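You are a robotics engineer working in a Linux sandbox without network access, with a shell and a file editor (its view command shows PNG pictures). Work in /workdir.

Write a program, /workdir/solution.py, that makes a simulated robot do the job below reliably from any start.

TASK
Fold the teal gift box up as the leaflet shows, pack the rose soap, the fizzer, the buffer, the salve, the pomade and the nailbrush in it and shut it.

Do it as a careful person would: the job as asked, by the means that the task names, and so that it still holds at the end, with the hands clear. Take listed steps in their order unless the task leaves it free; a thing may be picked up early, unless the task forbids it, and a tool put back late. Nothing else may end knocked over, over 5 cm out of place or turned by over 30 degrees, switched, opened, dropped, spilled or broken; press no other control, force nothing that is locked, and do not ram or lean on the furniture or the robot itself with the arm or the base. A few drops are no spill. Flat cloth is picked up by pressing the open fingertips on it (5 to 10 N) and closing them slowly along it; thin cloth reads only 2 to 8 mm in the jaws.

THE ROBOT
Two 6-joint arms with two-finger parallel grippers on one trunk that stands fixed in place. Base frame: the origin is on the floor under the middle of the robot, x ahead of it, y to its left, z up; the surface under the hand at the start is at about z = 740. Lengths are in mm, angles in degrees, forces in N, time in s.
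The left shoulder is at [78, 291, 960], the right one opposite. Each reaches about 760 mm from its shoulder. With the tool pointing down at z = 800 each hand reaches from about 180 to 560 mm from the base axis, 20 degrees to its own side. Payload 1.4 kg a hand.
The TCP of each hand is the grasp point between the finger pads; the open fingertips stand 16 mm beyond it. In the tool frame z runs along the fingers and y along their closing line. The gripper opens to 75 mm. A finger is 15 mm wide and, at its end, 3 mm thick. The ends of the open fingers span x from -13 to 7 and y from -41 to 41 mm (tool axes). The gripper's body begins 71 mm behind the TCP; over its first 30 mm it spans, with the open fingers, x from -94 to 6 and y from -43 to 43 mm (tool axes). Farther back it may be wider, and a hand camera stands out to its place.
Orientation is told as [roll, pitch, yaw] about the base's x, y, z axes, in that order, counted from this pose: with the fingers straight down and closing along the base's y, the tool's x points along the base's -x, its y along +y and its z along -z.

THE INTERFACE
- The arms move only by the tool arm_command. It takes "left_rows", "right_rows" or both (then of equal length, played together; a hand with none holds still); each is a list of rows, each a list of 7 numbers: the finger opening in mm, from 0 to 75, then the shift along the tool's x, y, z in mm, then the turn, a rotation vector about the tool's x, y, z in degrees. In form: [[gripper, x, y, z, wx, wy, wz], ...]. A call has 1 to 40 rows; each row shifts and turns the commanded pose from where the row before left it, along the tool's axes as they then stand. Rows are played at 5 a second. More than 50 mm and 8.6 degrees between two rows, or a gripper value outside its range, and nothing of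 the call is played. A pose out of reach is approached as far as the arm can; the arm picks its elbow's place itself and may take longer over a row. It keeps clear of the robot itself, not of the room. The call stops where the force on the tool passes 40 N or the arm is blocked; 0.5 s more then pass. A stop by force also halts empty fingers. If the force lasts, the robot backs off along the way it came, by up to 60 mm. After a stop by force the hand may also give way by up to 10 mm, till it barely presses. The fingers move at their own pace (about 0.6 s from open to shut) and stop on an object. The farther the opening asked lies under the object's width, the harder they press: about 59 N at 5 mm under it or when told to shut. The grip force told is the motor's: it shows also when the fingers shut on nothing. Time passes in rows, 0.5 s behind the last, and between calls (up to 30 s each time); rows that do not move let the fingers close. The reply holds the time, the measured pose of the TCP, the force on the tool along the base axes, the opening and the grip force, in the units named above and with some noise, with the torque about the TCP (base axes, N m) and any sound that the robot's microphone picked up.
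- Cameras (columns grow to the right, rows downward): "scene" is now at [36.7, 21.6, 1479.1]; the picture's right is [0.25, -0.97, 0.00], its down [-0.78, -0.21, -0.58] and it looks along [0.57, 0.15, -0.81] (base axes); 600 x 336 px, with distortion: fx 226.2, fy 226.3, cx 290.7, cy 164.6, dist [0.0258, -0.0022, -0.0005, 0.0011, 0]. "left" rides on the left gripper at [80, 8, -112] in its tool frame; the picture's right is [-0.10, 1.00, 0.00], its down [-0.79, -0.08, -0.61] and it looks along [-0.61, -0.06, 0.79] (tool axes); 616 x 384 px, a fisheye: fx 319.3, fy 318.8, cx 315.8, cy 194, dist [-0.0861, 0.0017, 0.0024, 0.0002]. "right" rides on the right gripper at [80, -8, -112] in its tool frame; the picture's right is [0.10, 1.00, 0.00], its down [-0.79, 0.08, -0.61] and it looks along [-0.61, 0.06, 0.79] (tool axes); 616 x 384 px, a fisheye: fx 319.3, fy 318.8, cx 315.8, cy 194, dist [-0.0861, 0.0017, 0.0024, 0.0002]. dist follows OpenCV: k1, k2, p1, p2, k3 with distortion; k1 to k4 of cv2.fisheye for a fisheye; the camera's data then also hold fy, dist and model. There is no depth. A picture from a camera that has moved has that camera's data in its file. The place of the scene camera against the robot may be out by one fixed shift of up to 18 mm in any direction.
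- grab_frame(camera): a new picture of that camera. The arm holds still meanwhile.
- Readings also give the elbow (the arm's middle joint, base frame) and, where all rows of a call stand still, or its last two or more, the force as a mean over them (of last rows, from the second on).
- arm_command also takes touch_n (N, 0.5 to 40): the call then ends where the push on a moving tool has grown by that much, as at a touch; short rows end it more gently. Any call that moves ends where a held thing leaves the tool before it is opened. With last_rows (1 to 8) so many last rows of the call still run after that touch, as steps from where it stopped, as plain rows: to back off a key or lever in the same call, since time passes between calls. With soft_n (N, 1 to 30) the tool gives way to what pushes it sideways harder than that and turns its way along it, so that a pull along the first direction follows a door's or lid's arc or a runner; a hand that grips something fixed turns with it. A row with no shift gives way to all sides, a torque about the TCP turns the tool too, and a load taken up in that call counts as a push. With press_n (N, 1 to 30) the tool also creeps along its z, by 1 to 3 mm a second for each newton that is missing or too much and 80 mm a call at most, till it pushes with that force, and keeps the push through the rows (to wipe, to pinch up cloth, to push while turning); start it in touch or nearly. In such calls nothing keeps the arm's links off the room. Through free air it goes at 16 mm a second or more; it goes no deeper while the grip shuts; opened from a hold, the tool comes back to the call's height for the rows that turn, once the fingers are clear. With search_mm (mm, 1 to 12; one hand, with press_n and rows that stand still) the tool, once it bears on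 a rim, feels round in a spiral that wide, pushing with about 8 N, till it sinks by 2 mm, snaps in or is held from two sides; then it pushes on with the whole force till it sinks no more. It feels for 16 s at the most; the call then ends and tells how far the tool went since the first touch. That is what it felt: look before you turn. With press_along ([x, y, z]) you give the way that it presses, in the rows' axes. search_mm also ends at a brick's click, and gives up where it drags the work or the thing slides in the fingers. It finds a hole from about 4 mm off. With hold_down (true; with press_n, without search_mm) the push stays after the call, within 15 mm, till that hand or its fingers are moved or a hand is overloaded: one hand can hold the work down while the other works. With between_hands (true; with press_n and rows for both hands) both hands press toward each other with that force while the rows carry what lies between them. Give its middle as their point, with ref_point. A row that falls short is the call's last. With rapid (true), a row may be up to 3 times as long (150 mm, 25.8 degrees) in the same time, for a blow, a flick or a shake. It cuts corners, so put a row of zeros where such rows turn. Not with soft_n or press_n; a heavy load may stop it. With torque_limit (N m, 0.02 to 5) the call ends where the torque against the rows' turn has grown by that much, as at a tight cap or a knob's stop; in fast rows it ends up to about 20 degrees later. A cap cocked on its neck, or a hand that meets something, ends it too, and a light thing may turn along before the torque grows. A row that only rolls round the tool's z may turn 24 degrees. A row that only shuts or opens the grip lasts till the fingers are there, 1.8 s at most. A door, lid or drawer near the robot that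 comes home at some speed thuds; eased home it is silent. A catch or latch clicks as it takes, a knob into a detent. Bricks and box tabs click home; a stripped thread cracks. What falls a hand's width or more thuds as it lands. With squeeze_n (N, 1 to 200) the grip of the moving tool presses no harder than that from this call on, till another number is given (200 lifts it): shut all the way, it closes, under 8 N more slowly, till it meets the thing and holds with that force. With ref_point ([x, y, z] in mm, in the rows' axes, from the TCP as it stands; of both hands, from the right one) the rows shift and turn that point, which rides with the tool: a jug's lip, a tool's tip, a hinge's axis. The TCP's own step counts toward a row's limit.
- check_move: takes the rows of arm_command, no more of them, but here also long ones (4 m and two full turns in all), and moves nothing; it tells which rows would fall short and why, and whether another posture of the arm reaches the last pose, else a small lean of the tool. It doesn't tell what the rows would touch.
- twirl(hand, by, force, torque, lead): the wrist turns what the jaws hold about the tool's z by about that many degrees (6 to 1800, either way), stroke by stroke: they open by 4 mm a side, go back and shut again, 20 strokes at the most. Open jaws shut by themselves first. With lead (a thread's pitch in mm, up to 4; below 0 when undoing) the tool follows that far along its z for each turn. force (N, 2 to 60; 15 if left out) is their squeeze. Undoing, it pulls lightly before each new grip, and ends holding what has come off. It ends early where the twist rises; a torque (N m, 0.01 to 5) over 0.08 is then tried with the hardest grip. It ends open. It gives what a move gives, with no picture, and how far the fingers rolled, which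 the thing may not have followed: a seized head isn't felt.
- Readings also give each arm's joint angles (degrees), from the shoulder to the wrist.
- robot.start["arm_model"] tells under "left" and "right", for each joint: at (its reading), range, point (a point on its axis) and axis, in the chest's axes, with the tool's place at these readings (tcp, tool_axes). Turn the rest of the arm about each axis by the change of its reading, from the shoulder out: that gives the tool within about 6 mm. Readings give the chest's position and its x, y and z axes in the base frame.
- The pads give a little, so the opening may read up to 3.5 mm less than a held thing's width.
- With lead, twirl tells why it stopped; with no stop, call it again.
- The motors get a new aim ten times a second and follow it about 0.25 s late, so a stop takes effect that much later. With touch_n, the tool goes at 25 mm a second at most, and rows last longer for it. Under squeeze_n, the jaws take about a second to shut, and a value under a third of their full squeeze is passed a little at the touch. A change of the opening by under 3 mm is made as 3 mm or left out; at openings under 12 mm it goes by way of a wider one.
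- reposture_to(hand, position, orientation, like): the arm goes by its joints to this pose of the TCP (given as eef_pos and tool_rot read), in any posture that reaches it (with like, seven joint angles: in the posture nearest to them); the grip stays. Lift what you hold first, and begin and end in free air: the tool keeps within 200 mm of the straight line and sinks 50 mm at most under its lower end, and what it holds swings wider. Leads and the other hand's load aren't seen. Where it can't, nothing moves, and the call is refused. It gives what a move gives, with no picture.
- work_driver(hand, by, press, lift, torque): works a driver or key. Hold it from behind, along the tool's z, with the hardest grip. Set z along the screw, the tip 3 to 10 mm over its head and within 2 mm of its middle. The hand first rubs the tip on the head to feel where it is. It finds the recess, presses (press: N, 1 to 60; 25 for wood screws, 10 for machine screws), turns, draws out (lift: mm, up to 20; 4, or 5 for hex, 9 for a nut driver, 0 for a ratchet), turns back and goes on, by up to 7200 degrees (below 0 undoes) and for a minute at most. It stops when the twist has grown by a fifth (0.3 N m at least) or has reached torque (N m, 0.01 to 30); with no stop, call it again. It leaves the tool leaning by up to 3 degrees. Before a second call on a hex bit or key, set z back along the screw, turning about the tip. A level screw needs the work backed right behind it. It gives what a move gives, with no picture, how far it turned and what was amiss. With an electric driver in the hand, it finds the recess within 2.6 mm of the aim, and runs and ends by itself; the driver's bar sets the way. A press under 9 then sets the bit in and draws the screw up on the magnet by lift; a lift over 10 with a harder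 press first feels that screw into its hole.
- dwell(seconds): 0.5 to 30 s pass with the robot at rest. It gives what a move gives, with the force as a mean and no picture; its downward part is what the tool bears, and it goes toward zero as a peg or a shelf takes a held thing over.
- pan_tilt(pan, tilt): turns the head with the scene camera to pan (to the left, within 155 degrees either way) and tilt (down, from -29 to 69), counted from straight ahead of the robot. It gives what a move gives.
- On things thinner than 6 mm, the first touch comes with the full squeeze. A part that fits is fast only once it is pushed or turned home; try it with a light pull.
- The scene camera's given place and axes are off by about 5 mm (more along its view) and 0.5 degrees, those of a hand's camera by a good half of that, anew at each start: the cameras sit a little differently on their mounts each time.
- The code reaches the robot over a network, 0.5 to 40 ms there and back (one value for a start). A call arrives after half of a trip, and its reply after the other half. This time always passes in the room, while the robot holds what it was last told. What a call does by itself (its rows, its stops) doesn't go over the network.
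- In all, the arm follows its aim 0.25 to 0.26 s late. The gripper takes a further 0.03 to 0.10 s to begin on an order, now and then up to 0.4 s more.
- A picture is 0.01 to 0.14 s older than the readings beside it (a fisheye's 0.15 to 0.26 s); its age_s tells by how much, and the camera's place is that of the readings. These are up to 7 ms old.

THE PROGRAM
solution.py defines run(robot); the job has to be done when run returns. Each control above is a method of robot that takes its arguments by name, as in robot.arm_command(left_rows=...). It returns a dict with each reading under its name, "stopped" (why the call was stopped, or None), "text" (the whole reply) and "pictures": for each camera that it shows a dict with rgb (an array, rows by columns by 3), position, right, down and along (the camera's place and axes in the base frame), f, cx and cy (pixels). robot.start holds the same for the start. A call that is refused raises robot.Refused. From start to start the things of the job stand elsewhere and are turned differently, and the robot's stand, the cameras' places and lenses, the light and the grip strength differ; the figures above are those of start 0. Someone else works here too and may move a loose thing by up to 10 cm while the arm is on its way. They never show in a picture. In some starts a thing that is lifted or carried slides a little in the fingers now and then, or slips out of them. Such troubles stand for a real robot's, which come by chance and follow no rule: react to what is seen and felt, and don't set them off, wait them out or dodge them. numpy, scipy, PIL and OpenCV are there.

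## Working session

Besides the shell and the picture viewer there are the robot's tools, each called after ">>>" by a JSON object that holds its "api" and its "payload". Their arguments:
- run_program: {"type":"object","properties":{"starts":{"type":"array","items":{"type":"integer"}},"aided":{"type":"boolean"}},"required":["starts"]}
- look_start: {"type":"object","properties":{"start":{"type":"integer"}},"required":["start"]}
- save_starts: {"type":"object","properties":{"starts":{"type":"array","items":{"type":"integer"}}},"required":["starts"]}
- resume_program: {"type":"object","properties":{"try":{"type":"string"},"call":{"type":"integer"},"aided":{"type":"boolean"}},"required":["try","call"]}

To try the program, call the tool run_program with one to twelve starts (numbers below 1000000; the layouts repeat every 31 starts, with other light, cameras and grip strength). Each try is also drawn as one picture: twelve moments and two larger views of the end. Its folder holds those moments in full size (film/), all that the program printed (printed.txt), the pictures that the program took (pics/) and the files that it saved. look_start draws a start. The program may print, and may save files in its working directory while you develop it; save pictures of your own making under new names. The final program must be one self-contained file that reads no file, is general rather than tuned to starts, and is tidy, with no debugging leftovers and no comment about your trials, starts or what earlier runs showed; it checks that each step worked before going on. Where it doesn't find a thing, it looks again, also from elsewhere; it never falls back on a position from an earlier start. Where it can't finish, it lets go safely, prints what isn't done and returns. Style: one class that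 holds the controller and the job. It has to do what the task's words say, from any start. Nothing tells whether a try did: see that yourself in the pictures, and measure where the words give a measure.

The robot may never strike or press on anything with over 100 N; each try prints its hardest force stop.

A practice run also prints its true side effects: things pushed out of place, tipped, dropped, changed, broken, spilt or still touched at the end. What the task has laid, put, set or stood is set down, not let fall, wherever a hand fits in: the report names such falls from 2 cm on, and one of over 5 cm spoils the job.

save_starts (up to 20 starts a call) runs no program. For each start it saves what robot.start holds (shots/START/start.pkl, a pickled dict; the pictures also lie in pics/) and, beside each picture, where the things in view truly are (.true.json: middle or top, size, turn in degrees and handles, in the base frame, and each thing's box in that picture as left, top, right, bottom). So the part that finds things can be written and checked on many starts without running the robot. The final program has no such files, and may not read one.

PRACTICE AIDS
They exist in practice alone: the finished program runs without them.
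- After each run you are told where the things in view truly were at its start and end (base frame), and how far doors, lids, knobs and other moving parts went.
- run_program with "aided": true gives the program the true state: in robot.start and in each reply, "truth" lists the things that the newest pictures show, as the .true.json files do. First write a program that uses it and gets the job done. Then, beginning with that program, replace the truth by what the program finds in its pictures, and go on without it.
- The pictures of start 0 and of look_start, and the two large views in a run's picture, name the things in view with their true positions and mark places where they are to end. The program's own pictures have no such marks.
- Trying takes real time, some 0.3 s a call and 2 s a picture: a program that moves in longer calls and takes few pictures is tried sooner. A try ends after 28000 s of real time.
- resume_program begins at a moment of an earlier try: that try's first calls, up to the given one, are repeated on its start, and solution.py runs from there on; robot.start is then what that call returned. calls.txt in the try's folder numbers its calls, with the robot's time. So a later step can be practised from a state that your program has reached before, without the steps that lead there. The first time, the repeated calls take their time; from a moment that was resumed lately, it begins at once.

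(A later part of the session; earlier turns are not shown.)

>>> {"api": "run_program", "payload": {"starts": [1,4,10,17], "aided": true}}

```text
start 1: the program ran to its end; ended at 337 s after 171 calls; force stops 0; side effects: gift is still touched; gift right side is still touched; picture: runs/054_start1/film.png
truly, at the start (base frame, mm): teal gift box middle [440.0, -109.0, 741.0], turned 22.0 degrees; rose soap middle [479.0, -383.0, 750.0], turned -119.0 degrees; teal gift box inside top [439.0, -108.0, 743.0], turned 22.0 degrees; fizzer middle [624.0, -328.0, 750.0], turned -133.0 degrees; buffer middle [427.0, 433.0, 750.0], turned 53.0 degrees; salve middle [380.0, -403.0, 749.0], turned -34.0 degrees; pomade middle [630.0, 305.0, 749.0], turned -141.0 degrees; nailbrush middle [409.0, 315.0, 750.0], turned -110.0 degrees; teal gift box left side middle [327.0, -154.0, 741.0], turned to 0.0 degrees (shut 90.0, open 0.0); teal gift box left back ear middle [288.0, -55.0, 741.0], turned to 0.0 degrees (shut 90.0, open 0.0); teal gift box left front ear middle [367.0, -254.0, 741.0], turned to -0.0 degrees (shut 90.0, open 0.0); teal gift box back wall middle [401.0, -11.0, 741.0], turned to -0.0 degrees (shut 90.0, open 0.0); teal gift box front wall middle [479.0, -208.0, 741.0], turned to -0.0 degrees (shut 90.0, open 0.0); teal gift box left lid wing middle [259.0, 46.0, 741.0], turned to 0.0 degrees (shut 90.0, open 0.0); teal gift box wall top middle [489.0, -234.0, 741.0], turned to -0.0 degrees (shut 90.0, open 0.0); teal gift box inner wall middle [499.0, -260.0, 741.0], turned to -0.0 degrees (shut 90.0, open 0.0)
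truly, at the end (base frame, mm): teal gift box middle [373.0, -26.0, 741.0], turned 2.0 degrees; rose soap middle [479.0, -383.0, 750.0], turned -119.0 degrees; teal gift box inside top [373.0, -24.0, 743.0], turned 2.0 degrees; buffer middle [427.0, 433.0, 750.0], turned 53.0 degrees; salve middle [380.0, -403.0, 749.0], turned -34.0 degrees; pomade middle [630.0, 305.0, 749.0], turned -141.0 degrees; nailbrush middle [409.0, 337.0, 750.0], turned -105.0 degrees; teal gift box right side middle [459.0, -22.0, 764.0], turned to 116.3 degrees (shut 90.0, open 0.0); teal gift box right front ear middle [465.0, -130.0, 765.0], turned to -5.2 degrees (shut 90.0, open 0.0); teal gift box front wall middle [377.0, -132.0, 742.0], turned to 0.0 degrees (shut 90.0, open 0.0); teal gift box wall top middle [378.0, -160.0, 742.0], turned to -0.0 degrees (shut 90.0, open 0.0); teal gift box right back ear middle [457.0, 83.0, 765.0], turned to -5.1 degrees (shut 90.0, open 0.0); teal gift box inner wall middle [379.0, -187.0, 742.0], turned to -0.0 degrees (shut 90.0, open 0.0); teal gift box back wall middle [369.0, 81.0, 741.0], turned to -0.0 degrees (shut 90.0, open 0.0); teal gift box left side middle [252.0, -30.0, 742.0], turned to 0.0 degrees (shut 90.0, open 0.0); teal gift box left front ear middle [256.0, -138.0, 742.0], turned to 0.0 degrees (shut 90.0, open 0.0)
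truly, parts that move: teal gift box left side turns from 90 (shut) to 0 (open) degrees: 0 at the start, 0 to 0 on the way, 0 at the end; teal gift box left back ear turns from 90 (shut) to 0 (open) degrees: 0 at the start, 0 to 0 on the way, 0 at the end; teal gift box left front ear turns from 90 (shut) to 0 (open) degrees: -0 at the start, -0 to -0 on the way, 0 at the end; teal gift box back wall turns from 90 (shut) to 0 (open) degrees: -0 at the start, -0 to -0 on the way, -0 at the end; teal gift box front wall turns from 90 (shut) to 0 (open) degrees: -0 at the start, -0 to 0.1 on the way, 0 at the end; teal gift box left lid wing turns from 90 (shut) to 0 (open) degrees: 0 at the start, 0 to 0 on the way, 0 at the end; teal gift box wall top turns from 90 (shut) to 0 (open) degrees: -0 at the start, -0 to -0 on the way, -0 at the end; teal gift box inner wall turns from 90 (shut) to 0 (open) degrees: -0 at the start, -0 to -0 on the way, -0 at the end
== calibrate from call 0 t=0
 found 8 [ 441.9 -117.9  740. ] yaw21.5 box=440,-109,y22,t0
 cal left True 12 1.24 [ 0.2 -0.4  0.5 -1.4  0.3 -0.1  1.2 -8.3  1.9 -0.3 -0.6  0.   0.1  0.6  0.7 -0.1 -0.1 -0.   0.1 -0.6  1.5]
 found 50 [ 441.9 -117.9  740. ] yaw21.5 
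 cal right True 12 1.17 [ 0.3  0.1  0.9  1.5  1.6  1.3  9.1 -6.3 -4.6 -0.1 -1.6  0.1 -0.1  0.6  0.6 -0.1  0.   0.1 -0.8  3.5  2.1]
 found 93 [ 441.9 -117.9  740. ] yaw21.5 
== fold_side_walls from call 93 t=188
 found 97 [ 441.9 -117.9  740. ] yaw21.5 
 look 101 r q0.98 
 look 104 l q1.00 
 found 114 [380.5 -34.3 740. ] yaw3.0 box=379,-27,y3,t0
 look 117 r q1.00 far wall~1(0) 
 look 130 r q0.99 far wall~27(27) far wall=27
 look 142 r q1.00 far wall~43(44) far wall=44 box=384,-22,y3,t0
 look 157 r q0.99 far wall~68(69) far wall=69 box=386,-23,y3,t0
  !! 171 stops so far: 1 | stopped in row 9 (right hand): the arm was blocked (hand on something outside); the commanded pose is now the measured one
FAILED 171 RuntimeError('stopped in row 9 (right hand): the arm was blocked (hand on something outside); the commanded pose is now the measured one') [('fold_side_walls', 1064), ('fold', 1050), ('pinch', 986), ('bear_down', 1033), ('reach', 659), ('play', 1191), ('play', 569)]
last {'box': array([373., -26.,   2.,   0.]), 'far wall': 116, 'far front ear': -4, 'far back ear': -4}

start 4: the program ran to its end; ended at 600 s after 307 calls; force stops 1, the hardest at 40 N; side effects: gift is still touched; gift left side is still touched; picture: runs/054_start4/film.png
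truly, at the start (base frame, mm): teal gift box middle [370.0, -33.0, 741.0], turned 6.0 degrees; rose soap middle [366.0, -306.0, 750.0], turned 145.0 degrees; teal gift box inside top [370.0, -31.0, 743.0], turned 6.0 degrees; fizzer middle [271.0, -266.0, 750.0], turned 46.0 degrees; buffer middle [625.0, 332.0, 750.0], turned -147.0 degrees; salve middle [535.0, -290.0, 749.0], turned 146.0 degrees; pomade middle [495.0, 450.0, 749.0], turned -69.0 degrees; nailbrush middle [412.0, 462.0, 750.0], turned 131.0 degrees; teal gift box front wall middle [381.0, -139.0, 741.0], turned to -0.0 degrees (shut 90.0, open 0.0); teal gift box left front ear middle [261.0, -152.0, 741.0], turned to -0.0 degrees (shut 90.0, open 0.0); teal gift box wall top middle [384.0, -166.0, 741.0], turned to -0.0 degrees (shut 90.0, open 0.0); teal gift box left side middle [249.0, -46.0, 741.0], turned to 0.0 degrees (shut 90.0, open 0.0); teal gift box inner wall middle [387.0, -194.0, 741.0], turned to -0.0 degrees (shut 90.0, open 0.0); teal gift box right front ear middle [501.0, -127.0, 741.0], turned to -0.0 degrees (shut 90.0, open 0.0); teal gift box back wall middle [359.0, 73.0, 741.0], turned to -0.0 degrees (shut 90.0, open 0.0); teal gift box left back ear middle [238.0, 60.0, 741.0], turned to 0.0 degrees (shut 90.0, open 0.0)
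truly, at the end (base frame, mm): teal gift box middle [408.0, -38.0, 741.0], turned 3.0 degrees; rose soap middle [366.0, -306.0, 750.0], turned 145.0 degrees; teal gift box inside top [408.0, -37.0, 743.0], turned 3.0 degrees; fizzer middle [271.0, -266.0, 750.0], turned 46.0 degrees; buffer middle [625.0, 332.0, 750.0], turned -147.0 degrees; pomade middle [495.0, 450.0, 749.0], turned -69.0 degrees; nailbrush middle [412.0, 462.0, 750.0], turned 131.0 degrees; teal gift box left side middle [325.0, -43.0, 762.0], turned to 124.0 degrees (shut 90.0, open 0.0); teal gift box left front ear middle [331.0, -150.0, 762.0], turned to -0.0 degrees (shut 90.0, open 0.0); teal gift box left back ear middle [319.0, 62.0, 762.0], turned to -0.0 degrees (shut 90.0, open 0.0); teal gift box front wall middle [414.0, -144.0, 742.0], turned to 0.0 degrees (shut 90.0, open 0.0); teal gift box back wall middle [401.0, 68.0, 741.0], turned to 0.0 degrees (shut 90.0, open 0.0); teal gift box wall top middle [415.0, -172.0, 742.0], turned to -0.0 degrees (shut 90.0, open 0.0); teal gift box inner wall middle [417.0, -200.0, 742.0], turned to -0.0 degrees (shut 90.0, open 0.0); teal gift box right side middle [511.0, -32.0, 765.0], turned to 74.5 degrees (shut 90.0, open 0.0); teal gift box right front ear middle [517.0, -140.0, 765.0], turned to -0.8 degrees (shut 90.0, open 0.0)
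truly, parts that move: teal gift box front wall turns from 90 (shut) to 0 (open) degrees: -0 at the start, -0.1 to 0.1 on the way, 0 at the end; teal gift box left front ear turns from 90 (shut) to 0 (open) degrees: -0 at the start, -0 to -0 on the way, -0 at the end; teal gift box wall top turns from 90 (shut) to 0 (open) degrees: -0 at the start, -0 to -0 on the way, -0 at the end; teal gift box left side turns from 90 (shut) to 0 (open) degrees: 0 at the start, 0 to 124 on the way, 124 at the end; teal gift box inner wall turns from 90 (shut) to 0 (open) degrees: -0 at the start, -0 to -0 on the way, -0 at the end; teal gift box right front ear turns from 90 (shut) to 0 (open) degrees: -0 at the start, -5.9 to 0.6 on the way, -0.8 at the end; teal gift box back wall turns from 90 (shut) to 0 (open) degrees: -0 at the start, -0.1 to 0.1 on the way, 0 at the end; teal gift box left back ear turns from 90 (shut) to 0 (open) degrees: 0 at the start, 0 to 0 on the way, -0 at the end
== calibrate from call 0 t=0
 found 8 [366.2 -29.5 740. ] yaw6.1 box=370,-33,y6,t0
 cal left True 12 1.87 [-0.7  0.5 -0.2 -1.3 -2.8  1.7 -9.4  8.4  0.9  0.1 -1.2  0.   0.1  0.6  0.7 -0.1  0.2  0.1  1.3  1.2 -3.4]
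 found 51 [366.2 -29.6 740. ] yaw6.1 
 cal right True 12 7.87 [-0.1 -0.6  0.3  4.6 -0.4 -0.9 16.4  3.1 -4.9  0.5 -0.8  0.1  0.1  0.6  0.9 -0.5  0.  -0.   0.9 -2.  -1.7]
 found 92 [366.2 -29.5 740. ] yaw6.1 
== fold_side_walls from call 92 t=195
 found 96 [366.2 -29.5 740. ] yaw6.1 
 look 100 r q0.99 
 look 103 l q0.92 
 found 113 [381.4 -43.9 740. ] yaw0.7 box=384,-46,y1,t0
 look 116 r q0.87 far wall~-1(0) 
 look 126 r q0.93 far wall~-0(0) box=377,-47,y0,t0
 look 137 r q0.94 far wall~-3(-0) box=372,-47,y-1,t0 far wall=-0
 look 147 r q0.88 far wall~-2(-0) box=362,-48,y-2,t0
 look 160 r q0.86 far wall~26(26) far wall=26
 look 173 r q0.90 far wall~44(45) box=364,-47,y-1,t0 far wall=45
 look 189 r q0.94 far wall~68(68) far wall=68
 look 207 r q0.88 far wall~73(72) box=346,-47,y-1,t0 far wall=72
 look 225 r q0.87 far wall~80(80) box=334,-45,y-3,t0 far wall=80 far front ear=-1 far back ear=-1
 found 229 [330.6 -42.1 740. ] yaw-2.7 
 look 233 r q0.92 
 look 236 l q0.93 
 found 246 [421.2 -40.3 740. ] yaw-1.9 box=425,-44,y-2,t0
 look 250 r q0.90 
 look 253 l q0.95 
 found 263 [404.1 -41.  740. ] yaw-0.1 box=408,-44,y0,t0
 look 267 r q0.98 near wall~-1(0) 
 look 282 r q0.94 near wall~13(18) box=412,-41,y-1,t0 near wall=18 far wall=75
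 look 295 r q0.97 near wall~36(38) near wall=38 box=408,-40,y4,t0
  !! 307 stops so far: 1, the hardest at 40 N | stopped in row 3 (right hand): the force on the tool passed its limit at 40 N (the readings are from after the stop); the commanded pose is now the measured one
FAILED 307 RuntimeError('stopped in row 3 (right hand): the force on the tool passed its limit at 40 N (the readings are from after the stop); the commanded pose is now the measured one') [('fold_side_walls', 1064), ('fold', 1050), ('pinch', 982), ('bend_over', 1014), ('reach', 659), ('play', 1191), ('play', 569)]
last {'box': array([408., -38.,   3.,   0.]), 'far wall': 75, 'far front ear': -1, 'far back ear': -1, 'near wall': 124}

start 10: the program ran to its end; ended at 631 s after 320 calls; force stops 0; side effects: none; picture: runs/054_start10/film.png
truly, at the start (base frame, mm): teal gift box middle [471.0, -52.0, 741.0], turned -9.0 degrees; rose soap middle [390.0, -304.0, 750.0], turned -53.0 degrees; teal gift box inside top [472.0, -50.0, 743.0], turned -9.0 degrees; fizzer middle [511.0, -359.0, 750.0], turned -167.0 degrees; buffer middle [384.0, 385.0, 750.0], turned 15.0 degrees; salve middle [306.0, -256.0, 749.0], turned 145.0 degrees; pomade middle [472.0, 298.0, 749.0], turned 13.0 degrees; nailbrush middle [600.0, 347.0, 750.0], turned -52.0 degrees; teal gift box left front ear middle [336.0, -139.0, 741.0], turned to -0.0 degrees (shut 90.0, open 0.0); teal gift box wall top middle [451.0, -184.0, 741.0], turned to -0.0 degrees (shut 90.0, open 0.0); teal gift box front wall middle [455.0, -157.0, 741.0], turned to -0.0 degrees (shut 90.0, open 0.0); teal gift box inner wall middle [447.0, -211.0, 741.0], turned to -0.0 degrees (shut 90.0, open 0.0); teal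 gift box left side middle [352.0, -33.0, 741.0], turned to 0.0 degrees (shut 90.0, open 0.0); teal gift box right front ear middle [575.0, -176.0, 741.0], turned to -0.0 degrees (shut 90.0, open 0.0); teal gift box left back ear middle [368.0, 71.0, 741.0], turned to 0.0 degrees (shut 90.0, open 0.0); teal gift box right side middle [591.0, -70.0, 741.0], turned to 0.0 degrees (shut 90.0, open 0.0)
truly, at the end (base frame, mm): teal gift box middle [411.0, -39.0, 742.0], turned 0.0 degrees; rose soap middle [390.0, -304.0, 750.0], turned -53.0 degrees; teal gift box inside top [411.0, -37.0, 743.0], turned 0.0 degrees; fizzer middle [511.0, -359.0, 750.0], turned -167.0 degrees; buffer middle [384.0, 385.0, 750.0], turned 15.0 degrees; salve middle [306.0, -256.0, 749.0], turned 145.0 degrees; pomade middle [472.0, 307.0, 749.0], turned 11.0 degrees; nailbrush middle [600.0, 347.0, 750.0], turned -52.0 degrees; teal gift box lid flap middle [410.0, 265.0, 742.0], turned to 0.1 degrees (shut 90.0, open 0.0); teal gift box left lid wing middle [300.0, 171.0, 742.0], turned to 0.0 degrees (shut 90.0, open 0.0); teal gift box inner wall middle [411.0, -200.0, 742.0], turned to -0.0 degrees (shut 90.0, open 0.0); teal gift box left front ear middle [308.0, -147.0, 765.0], turned to 0.1 degrees (shut 90.0, open 0.0); teal gift box wall top middle [411.0, -173.0, 742.0], turned to -0.0 degrees (shut 90.0, open 0.0); teal gift box lid middle [411.0, 168.0, 741.0], turned to 0.0 degrees (shut 90.0, open 0.0)
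truly, parts that move: teal gift box left front ear turns from 90 (shut) to 0 (open) degrees: -0 at the start, -0 to 0.1 on the way, 0.1 at the end; teal gift box wall top turns from 90 (shut) to 0 (open) degrees: -0 at the start, -0 to -0 on the way, -0 at the end; teal gift box front wall turns from 90 (shut) to 0 (open) degrees: -0 at the start, -0 to 0.1 on the way, 0.1 at the end; teal gift box inner wall turns from 90 (shut) to 0 (open) degrees: -0 at the start, -0 to -0 on the way, -0 at the end; teal gift box left side turns from 90 (shut) to 0 (open) degrees: 0 at the start, 0 to 130.8 on the way, 73.5 at the end; teal gift box right front ear turns from 90 (shut) to 0 (open) degrees: -0 at the start, -1.1 to 0.5 on the way, -1.1 at the end; teal gift box left back ear turns from 90 (shut) to 0 (open) degrees: 0 at the start, 0 to 0 on the way, 0 at the end; teal gift box right side turns from 90 (shut) to 0 (open) degrees: 0 at the start, 0 to 134 on the way, 77.9 at the end
== calibrate from call 0 t=0
 found 8 [475.6 -50.8 740. ] yaw-8.3 box=471,-52,y-9,t0
 cal left True 12 1.80 [-0.4  0.3  0.4  0.   0.6  2.2  4.1 -3.6 -0.5 -0.  -1.4  0.   0.1  0.4  0.9 -0.3 -0.2 -0.3  2.7  1.2  1.8]
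 found 50 [475.6 -50.8 740. ] yaw-8.2 
 cal right True 12 1.32 [ 1.  -0.3  0.8  0.   1.4 -2.7  9.6  1.8 -1.9  0.1 -1.6  0.1  0.   0.6  1.3 -0.2  0.1  0.  -0.2 -2.   1.1]
 found 91 [475.7 -50.8 740. ] yaw-8.2 
== fold_side_walls from call 91 t=186
 found 95 [475.6 -50.7 740. ] yaw-8.3 
 look 99 r q0.92 
 look 102 l q0.97 
 found 112 [365.5 -38.8 740. ] yaw-2.3 box=362,-39,y-3,t0
 look 115 r q0.86 far wall~-1(0) 
 look 123 r q0.84 far wall~-0(0) box=361,-38,y-3,t0
 look 131 r q0.91 far wall~1(0) box=361,-38,y-3,t0
 look 140 r q0.85 far wall~1(0) box=359,-38,y-3,t0
 look 149 r q0.85 far wall~0(0) box=355,-37,y-3,t0
 look 163 r q0.84 far wall~18(20) box=354,-37,y-4,t0 far wall=20
 look 177 r q0.85 far wall~31(32) far wall=32 box=356,-38,y-4,t0
L look 195 r q0.83 far wall~62(62) far wall=62 box=360,-41,y-3,t0
 look 214 r q0.91 far wall~76(76) far wall=76 box=347,-40,y-3,t0
 look 232 r q0.91 far wall~79(78) far wall=78 box=331,-39,y-4,t0
 found 238 [335.5 -38.9 740. ] yaw-3.6 
 look 242 r q0.93 
 look 245 l q0.92 
 found 255 [418.2 -41.4 740. ] yaw-1.8 box=414,-42,y-2,t0
 look 259 r q0.92 
 look 262 l q0.93 
 found 272 [408.6 -39.8 740. ] yaw-0.4 box=404,-40,y-1,t0
 look 276 r q0.85 near wall~-1(0) 
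 look 288 r q0.96 near wall~21(22) near wall=22 box=400,-40,y-2,t0
 look 301 r q0.99 near wall~52(53) near wall=53 box=397,-40,y0,t0
 look 318 r q0.95 near wall~73(74) near wall=74 box=411,-39,y0,t0
== end 320
last {'box': array([411., -39.,   0.,   0.]), 'far wall': 78, 'near wall': 74}

start 17: the program ran to its end; ended at 371 s after 187 calls; force stops 0; side effects: gift brush on the floor; gift is still touched; gift right side is still touched; picture: runs/054_start17/film.png
truly, at the start (base frame, mm): teal gift box middle [460.0, -58.0, 741.0], turned -9.0 degrees; rose soap middle [344.0, -332.0, 750.0], turned 90.0 degrees; teal gift box inside top [460.0, -56.0, 743.0], turned -9.0 degrees; fizzer middle [609.0, -259.0, 750.0], turned 14.0 degrees; buffer middle [435.0, 316.0, 750.0], turned -31.0 degrees; salve middle [548.0, -398.0, 749.0], turned -157.0 degrees; nailbrush middle [309.0, 229.0, 750.0], turned 114.0 degrees; teal gift box left back ear middle [357.0, 65.0, 741.0], turned to 0.0 degrees (shut 90.0, open 0.0); teal gift box left lid wing middle [383.0, 167.0, 741.0], turned to 0.0 degrees (shut 90.0, open 0.0); teal gift box left side middle [340.0, -39.0, 741.0], turned to 0.0 degrees (shut 90.0, open 0.0); teal gift box left front ear middle [324.0, -145.0, 741.0], turned to -0.0 degrees (shut 90.0, open 0.0); teal gift box back wall middle [477.0, 47.0, 741.0], turned to -0.0 degrees (shut 90.0, open 0.0); teal gift box lid middle [492.0, 147.0, 741.0], turned to 0.0 degrees (shut 90.0, open 0.0); teal gift box front wall middle [444.0, -163.0, 741.0], turned to -0.0 degrees (shut 90.0, open 0.0); teal gift box wall top middle [439.0, -190.0, 741.0], turned to -0.0 degrees (shut 90.0, open 0.0); teal gift box inner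 wall middle [435.0, -217.0, 741.0], turned to -0.0 degrees (shut 90.0, open 0.0)
truly, at the end (base frame, mm): teal gift box middle [371.0, -41.0, 741.0], turned -1.0 degrees; rose soap middle [344.0, -332.0, 750.0], turned 90.0 degrees; teal gift box inside top [371.0, -39.0, 743.0], turned -1.0 degrees; fizzer middle [609.0, -259.0, 750.0], turned 14.0 degrees; buffer middle [435.0, 316.0, 750.0], turned -31.0 degrees; pomade middle [750.0, 245.0, 749.0], turned -99.0 degrees; teal gift box right side middle [455.0, -43.0, 763.0], turned to 120.8 degrees (shut 90.0, open 0.0); teal gift box right front ear middle [455.0, -150.0, 764.0], turned to -5.2 degrees (shut 90.0, open 0.0); teal gift box front wall middle [369.0, -147.0, 742.0], turned to 0.0 degrees (shut 90.0, open 0.0); teal gift box wall top middle [368.0, -175.0, 742.0], turned to -0.0 degrees (shut 90.0, open 0.0); teal gift box inner wall middle [368.0, -203.0, 742.0], turned to -0.0 degrees (shut 90.0, open 0.0); teal gift box right back ear middle [459.0, 63.0, 764.0], turned to -5.3 degrees (shut 90.0, open 0.0); teal gift box back wall middle [373.0, 65.0, 742.0], turned to -0.0 degrees (shut 90.0, open 0.0); teal gift box left side middle [250.0, -39.0, 742.0], turned to 0.0 degrees (shut 90.0, open 0.0); teal gift box left front ear middle [248.0, -146.0, 742.0], turned to 0.0 degrees (shut 90.0, open 0.0); teal gift box left back ear middle [252.0, 67.0, 742.0], turned to 0.0 degrees (shut 90.0, open 0.0)
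truly, parts that move: teal gift box left back ear turns from 90 (shut) to 0 (open) degrees: 0 at the start, 0 to 0 on the way, 0 at the end; teal gift box left lid wing turns from 90 (shut) to 0 (open) degrees: 0 at the start, 0 to 0 on the way, 0 at the end; teal gift box left side turns from 90 (shut) to 0 (open) degrees: 0 at the start, 0 to 0 on the way, 0 at the end; teal gift box left front ear turns from 90 (shut) to 0 (open) degrees: -0 at the start, -0 to -0 on the way, 0 at the end; teal gift box back wall turns from 90 (shut) to 0 (open) degrees: -0 at the start, -0 to -0 on the way, -0 at the end; teal gift box lid turns from 90 (shut) to 0 (open) degrees: 0 at the start, 0 to 0 on the way, -0 at the end; teal gift box front wall turns from 90 (shut) to 0 (open) degrees: -0 at the start, -0 to 0.1 on the way, 0 at the end; teal gift box wall top turns from 90 (shut) to 0 (open) degrees: -0 at the start, -0 to -0 on the way, -0 at the end
== calibrate from call 0 t=0
 found 8 [459.6 -57.9 740. ] yaw-9.5 box=460,-58,y-9,t0
 cal left True 12 1.18 [ 0.3  0.1 -0.3  1.  -1.   1.8  7.5  5.4 -0.6  0.1 -0.9  0.   0.1  0.5  0.8 -0.1  0.1  0.  -0.5  0.2 -0.2]
 found 51 [459.6 -57.9 740. ] yaw-9.5 
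 cal right True 12 1.06 [-0.7  0.2  0.1 -0.1 -0.9  2.4 -2.3  1.9 -2.1 -0.1 -1.8  0.1  0.1  0.6  1.2 -0.3  0.   0.1 -1.   1.1 -1.9]
 found 92 [459.6 -57.9 740. ] yaw-9.5 
== fold_side_walls from call 92 t=185
 found 96 [459.6 -57.9 740. ] yaw-9.5 
 look 100 r q0.93 
 look 103 l q0.96 
  !! 106 heard: thud
 found 113 [361.8 -36.  740. ] yaw-2.9 box=364,-37,y-2,t0
 look 117 r q0.92 
 look 120 l q0.92 
 found 130 [377.6 -41.2 740. ] yaw-0.1 box=378,-42,y0,t0
 look 133 r q0.99 far wall~1(0) 
 look 146 r q0.99 far wall~27(28) far wall=28
 look 158 r q1.00 far wall~43(44) far wall=44
 look 173 r q0.99 far wall~69(70) box=380,-41,y0,t0 far wall=70
  !! 187 stops so far: 1 | stopped in row 9 (right hand): the arm was blocked (hand on something outside); the commanded pose is now the measured one
FAILED 187 RuntimeError('stopped in row 9 (right hand): the arm was blocked (hand on something outside); the commanded pose is now the measured one') [('fold_side_walls', 1064), ('fold', 1050), ('pinch', 986), ('bear_down', 1033), ('reach', 659), ('play', 1191), ('play', 569)]
last {'box': array([371., -41.,  -1.,   0.]), 'far wall': 121, 'far front ear': -5, 'far back ear': -5}
```

```bash
cd /workdir && ls && wc -l src/*.py
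```

```text
build.py
cal31.pkl
calb0.pkl
calb13.pkl
calb31.pkl
calb4.pkl
dev
e1.py
ev.py
evc.py
fl.py
flatfit.py
fo.py
last.sh
lib.py
log.pkl
mk.sh
mock.py
mont.py
pics
replay.py
runs
shots
solution.py
src
start0
t1.py
t10.py
t2.py
t2b.py
t3.py
t3b.py
t4.py
t5.py
t6.py
t7.py
t8.py
t9.py
v
vl.py
  429 src/a_head.py
  251 src/b_motion.py
  177 src/c_sight.py
  306 src/d_fold.py
   69 src/z_dev.py
 1232 total
```

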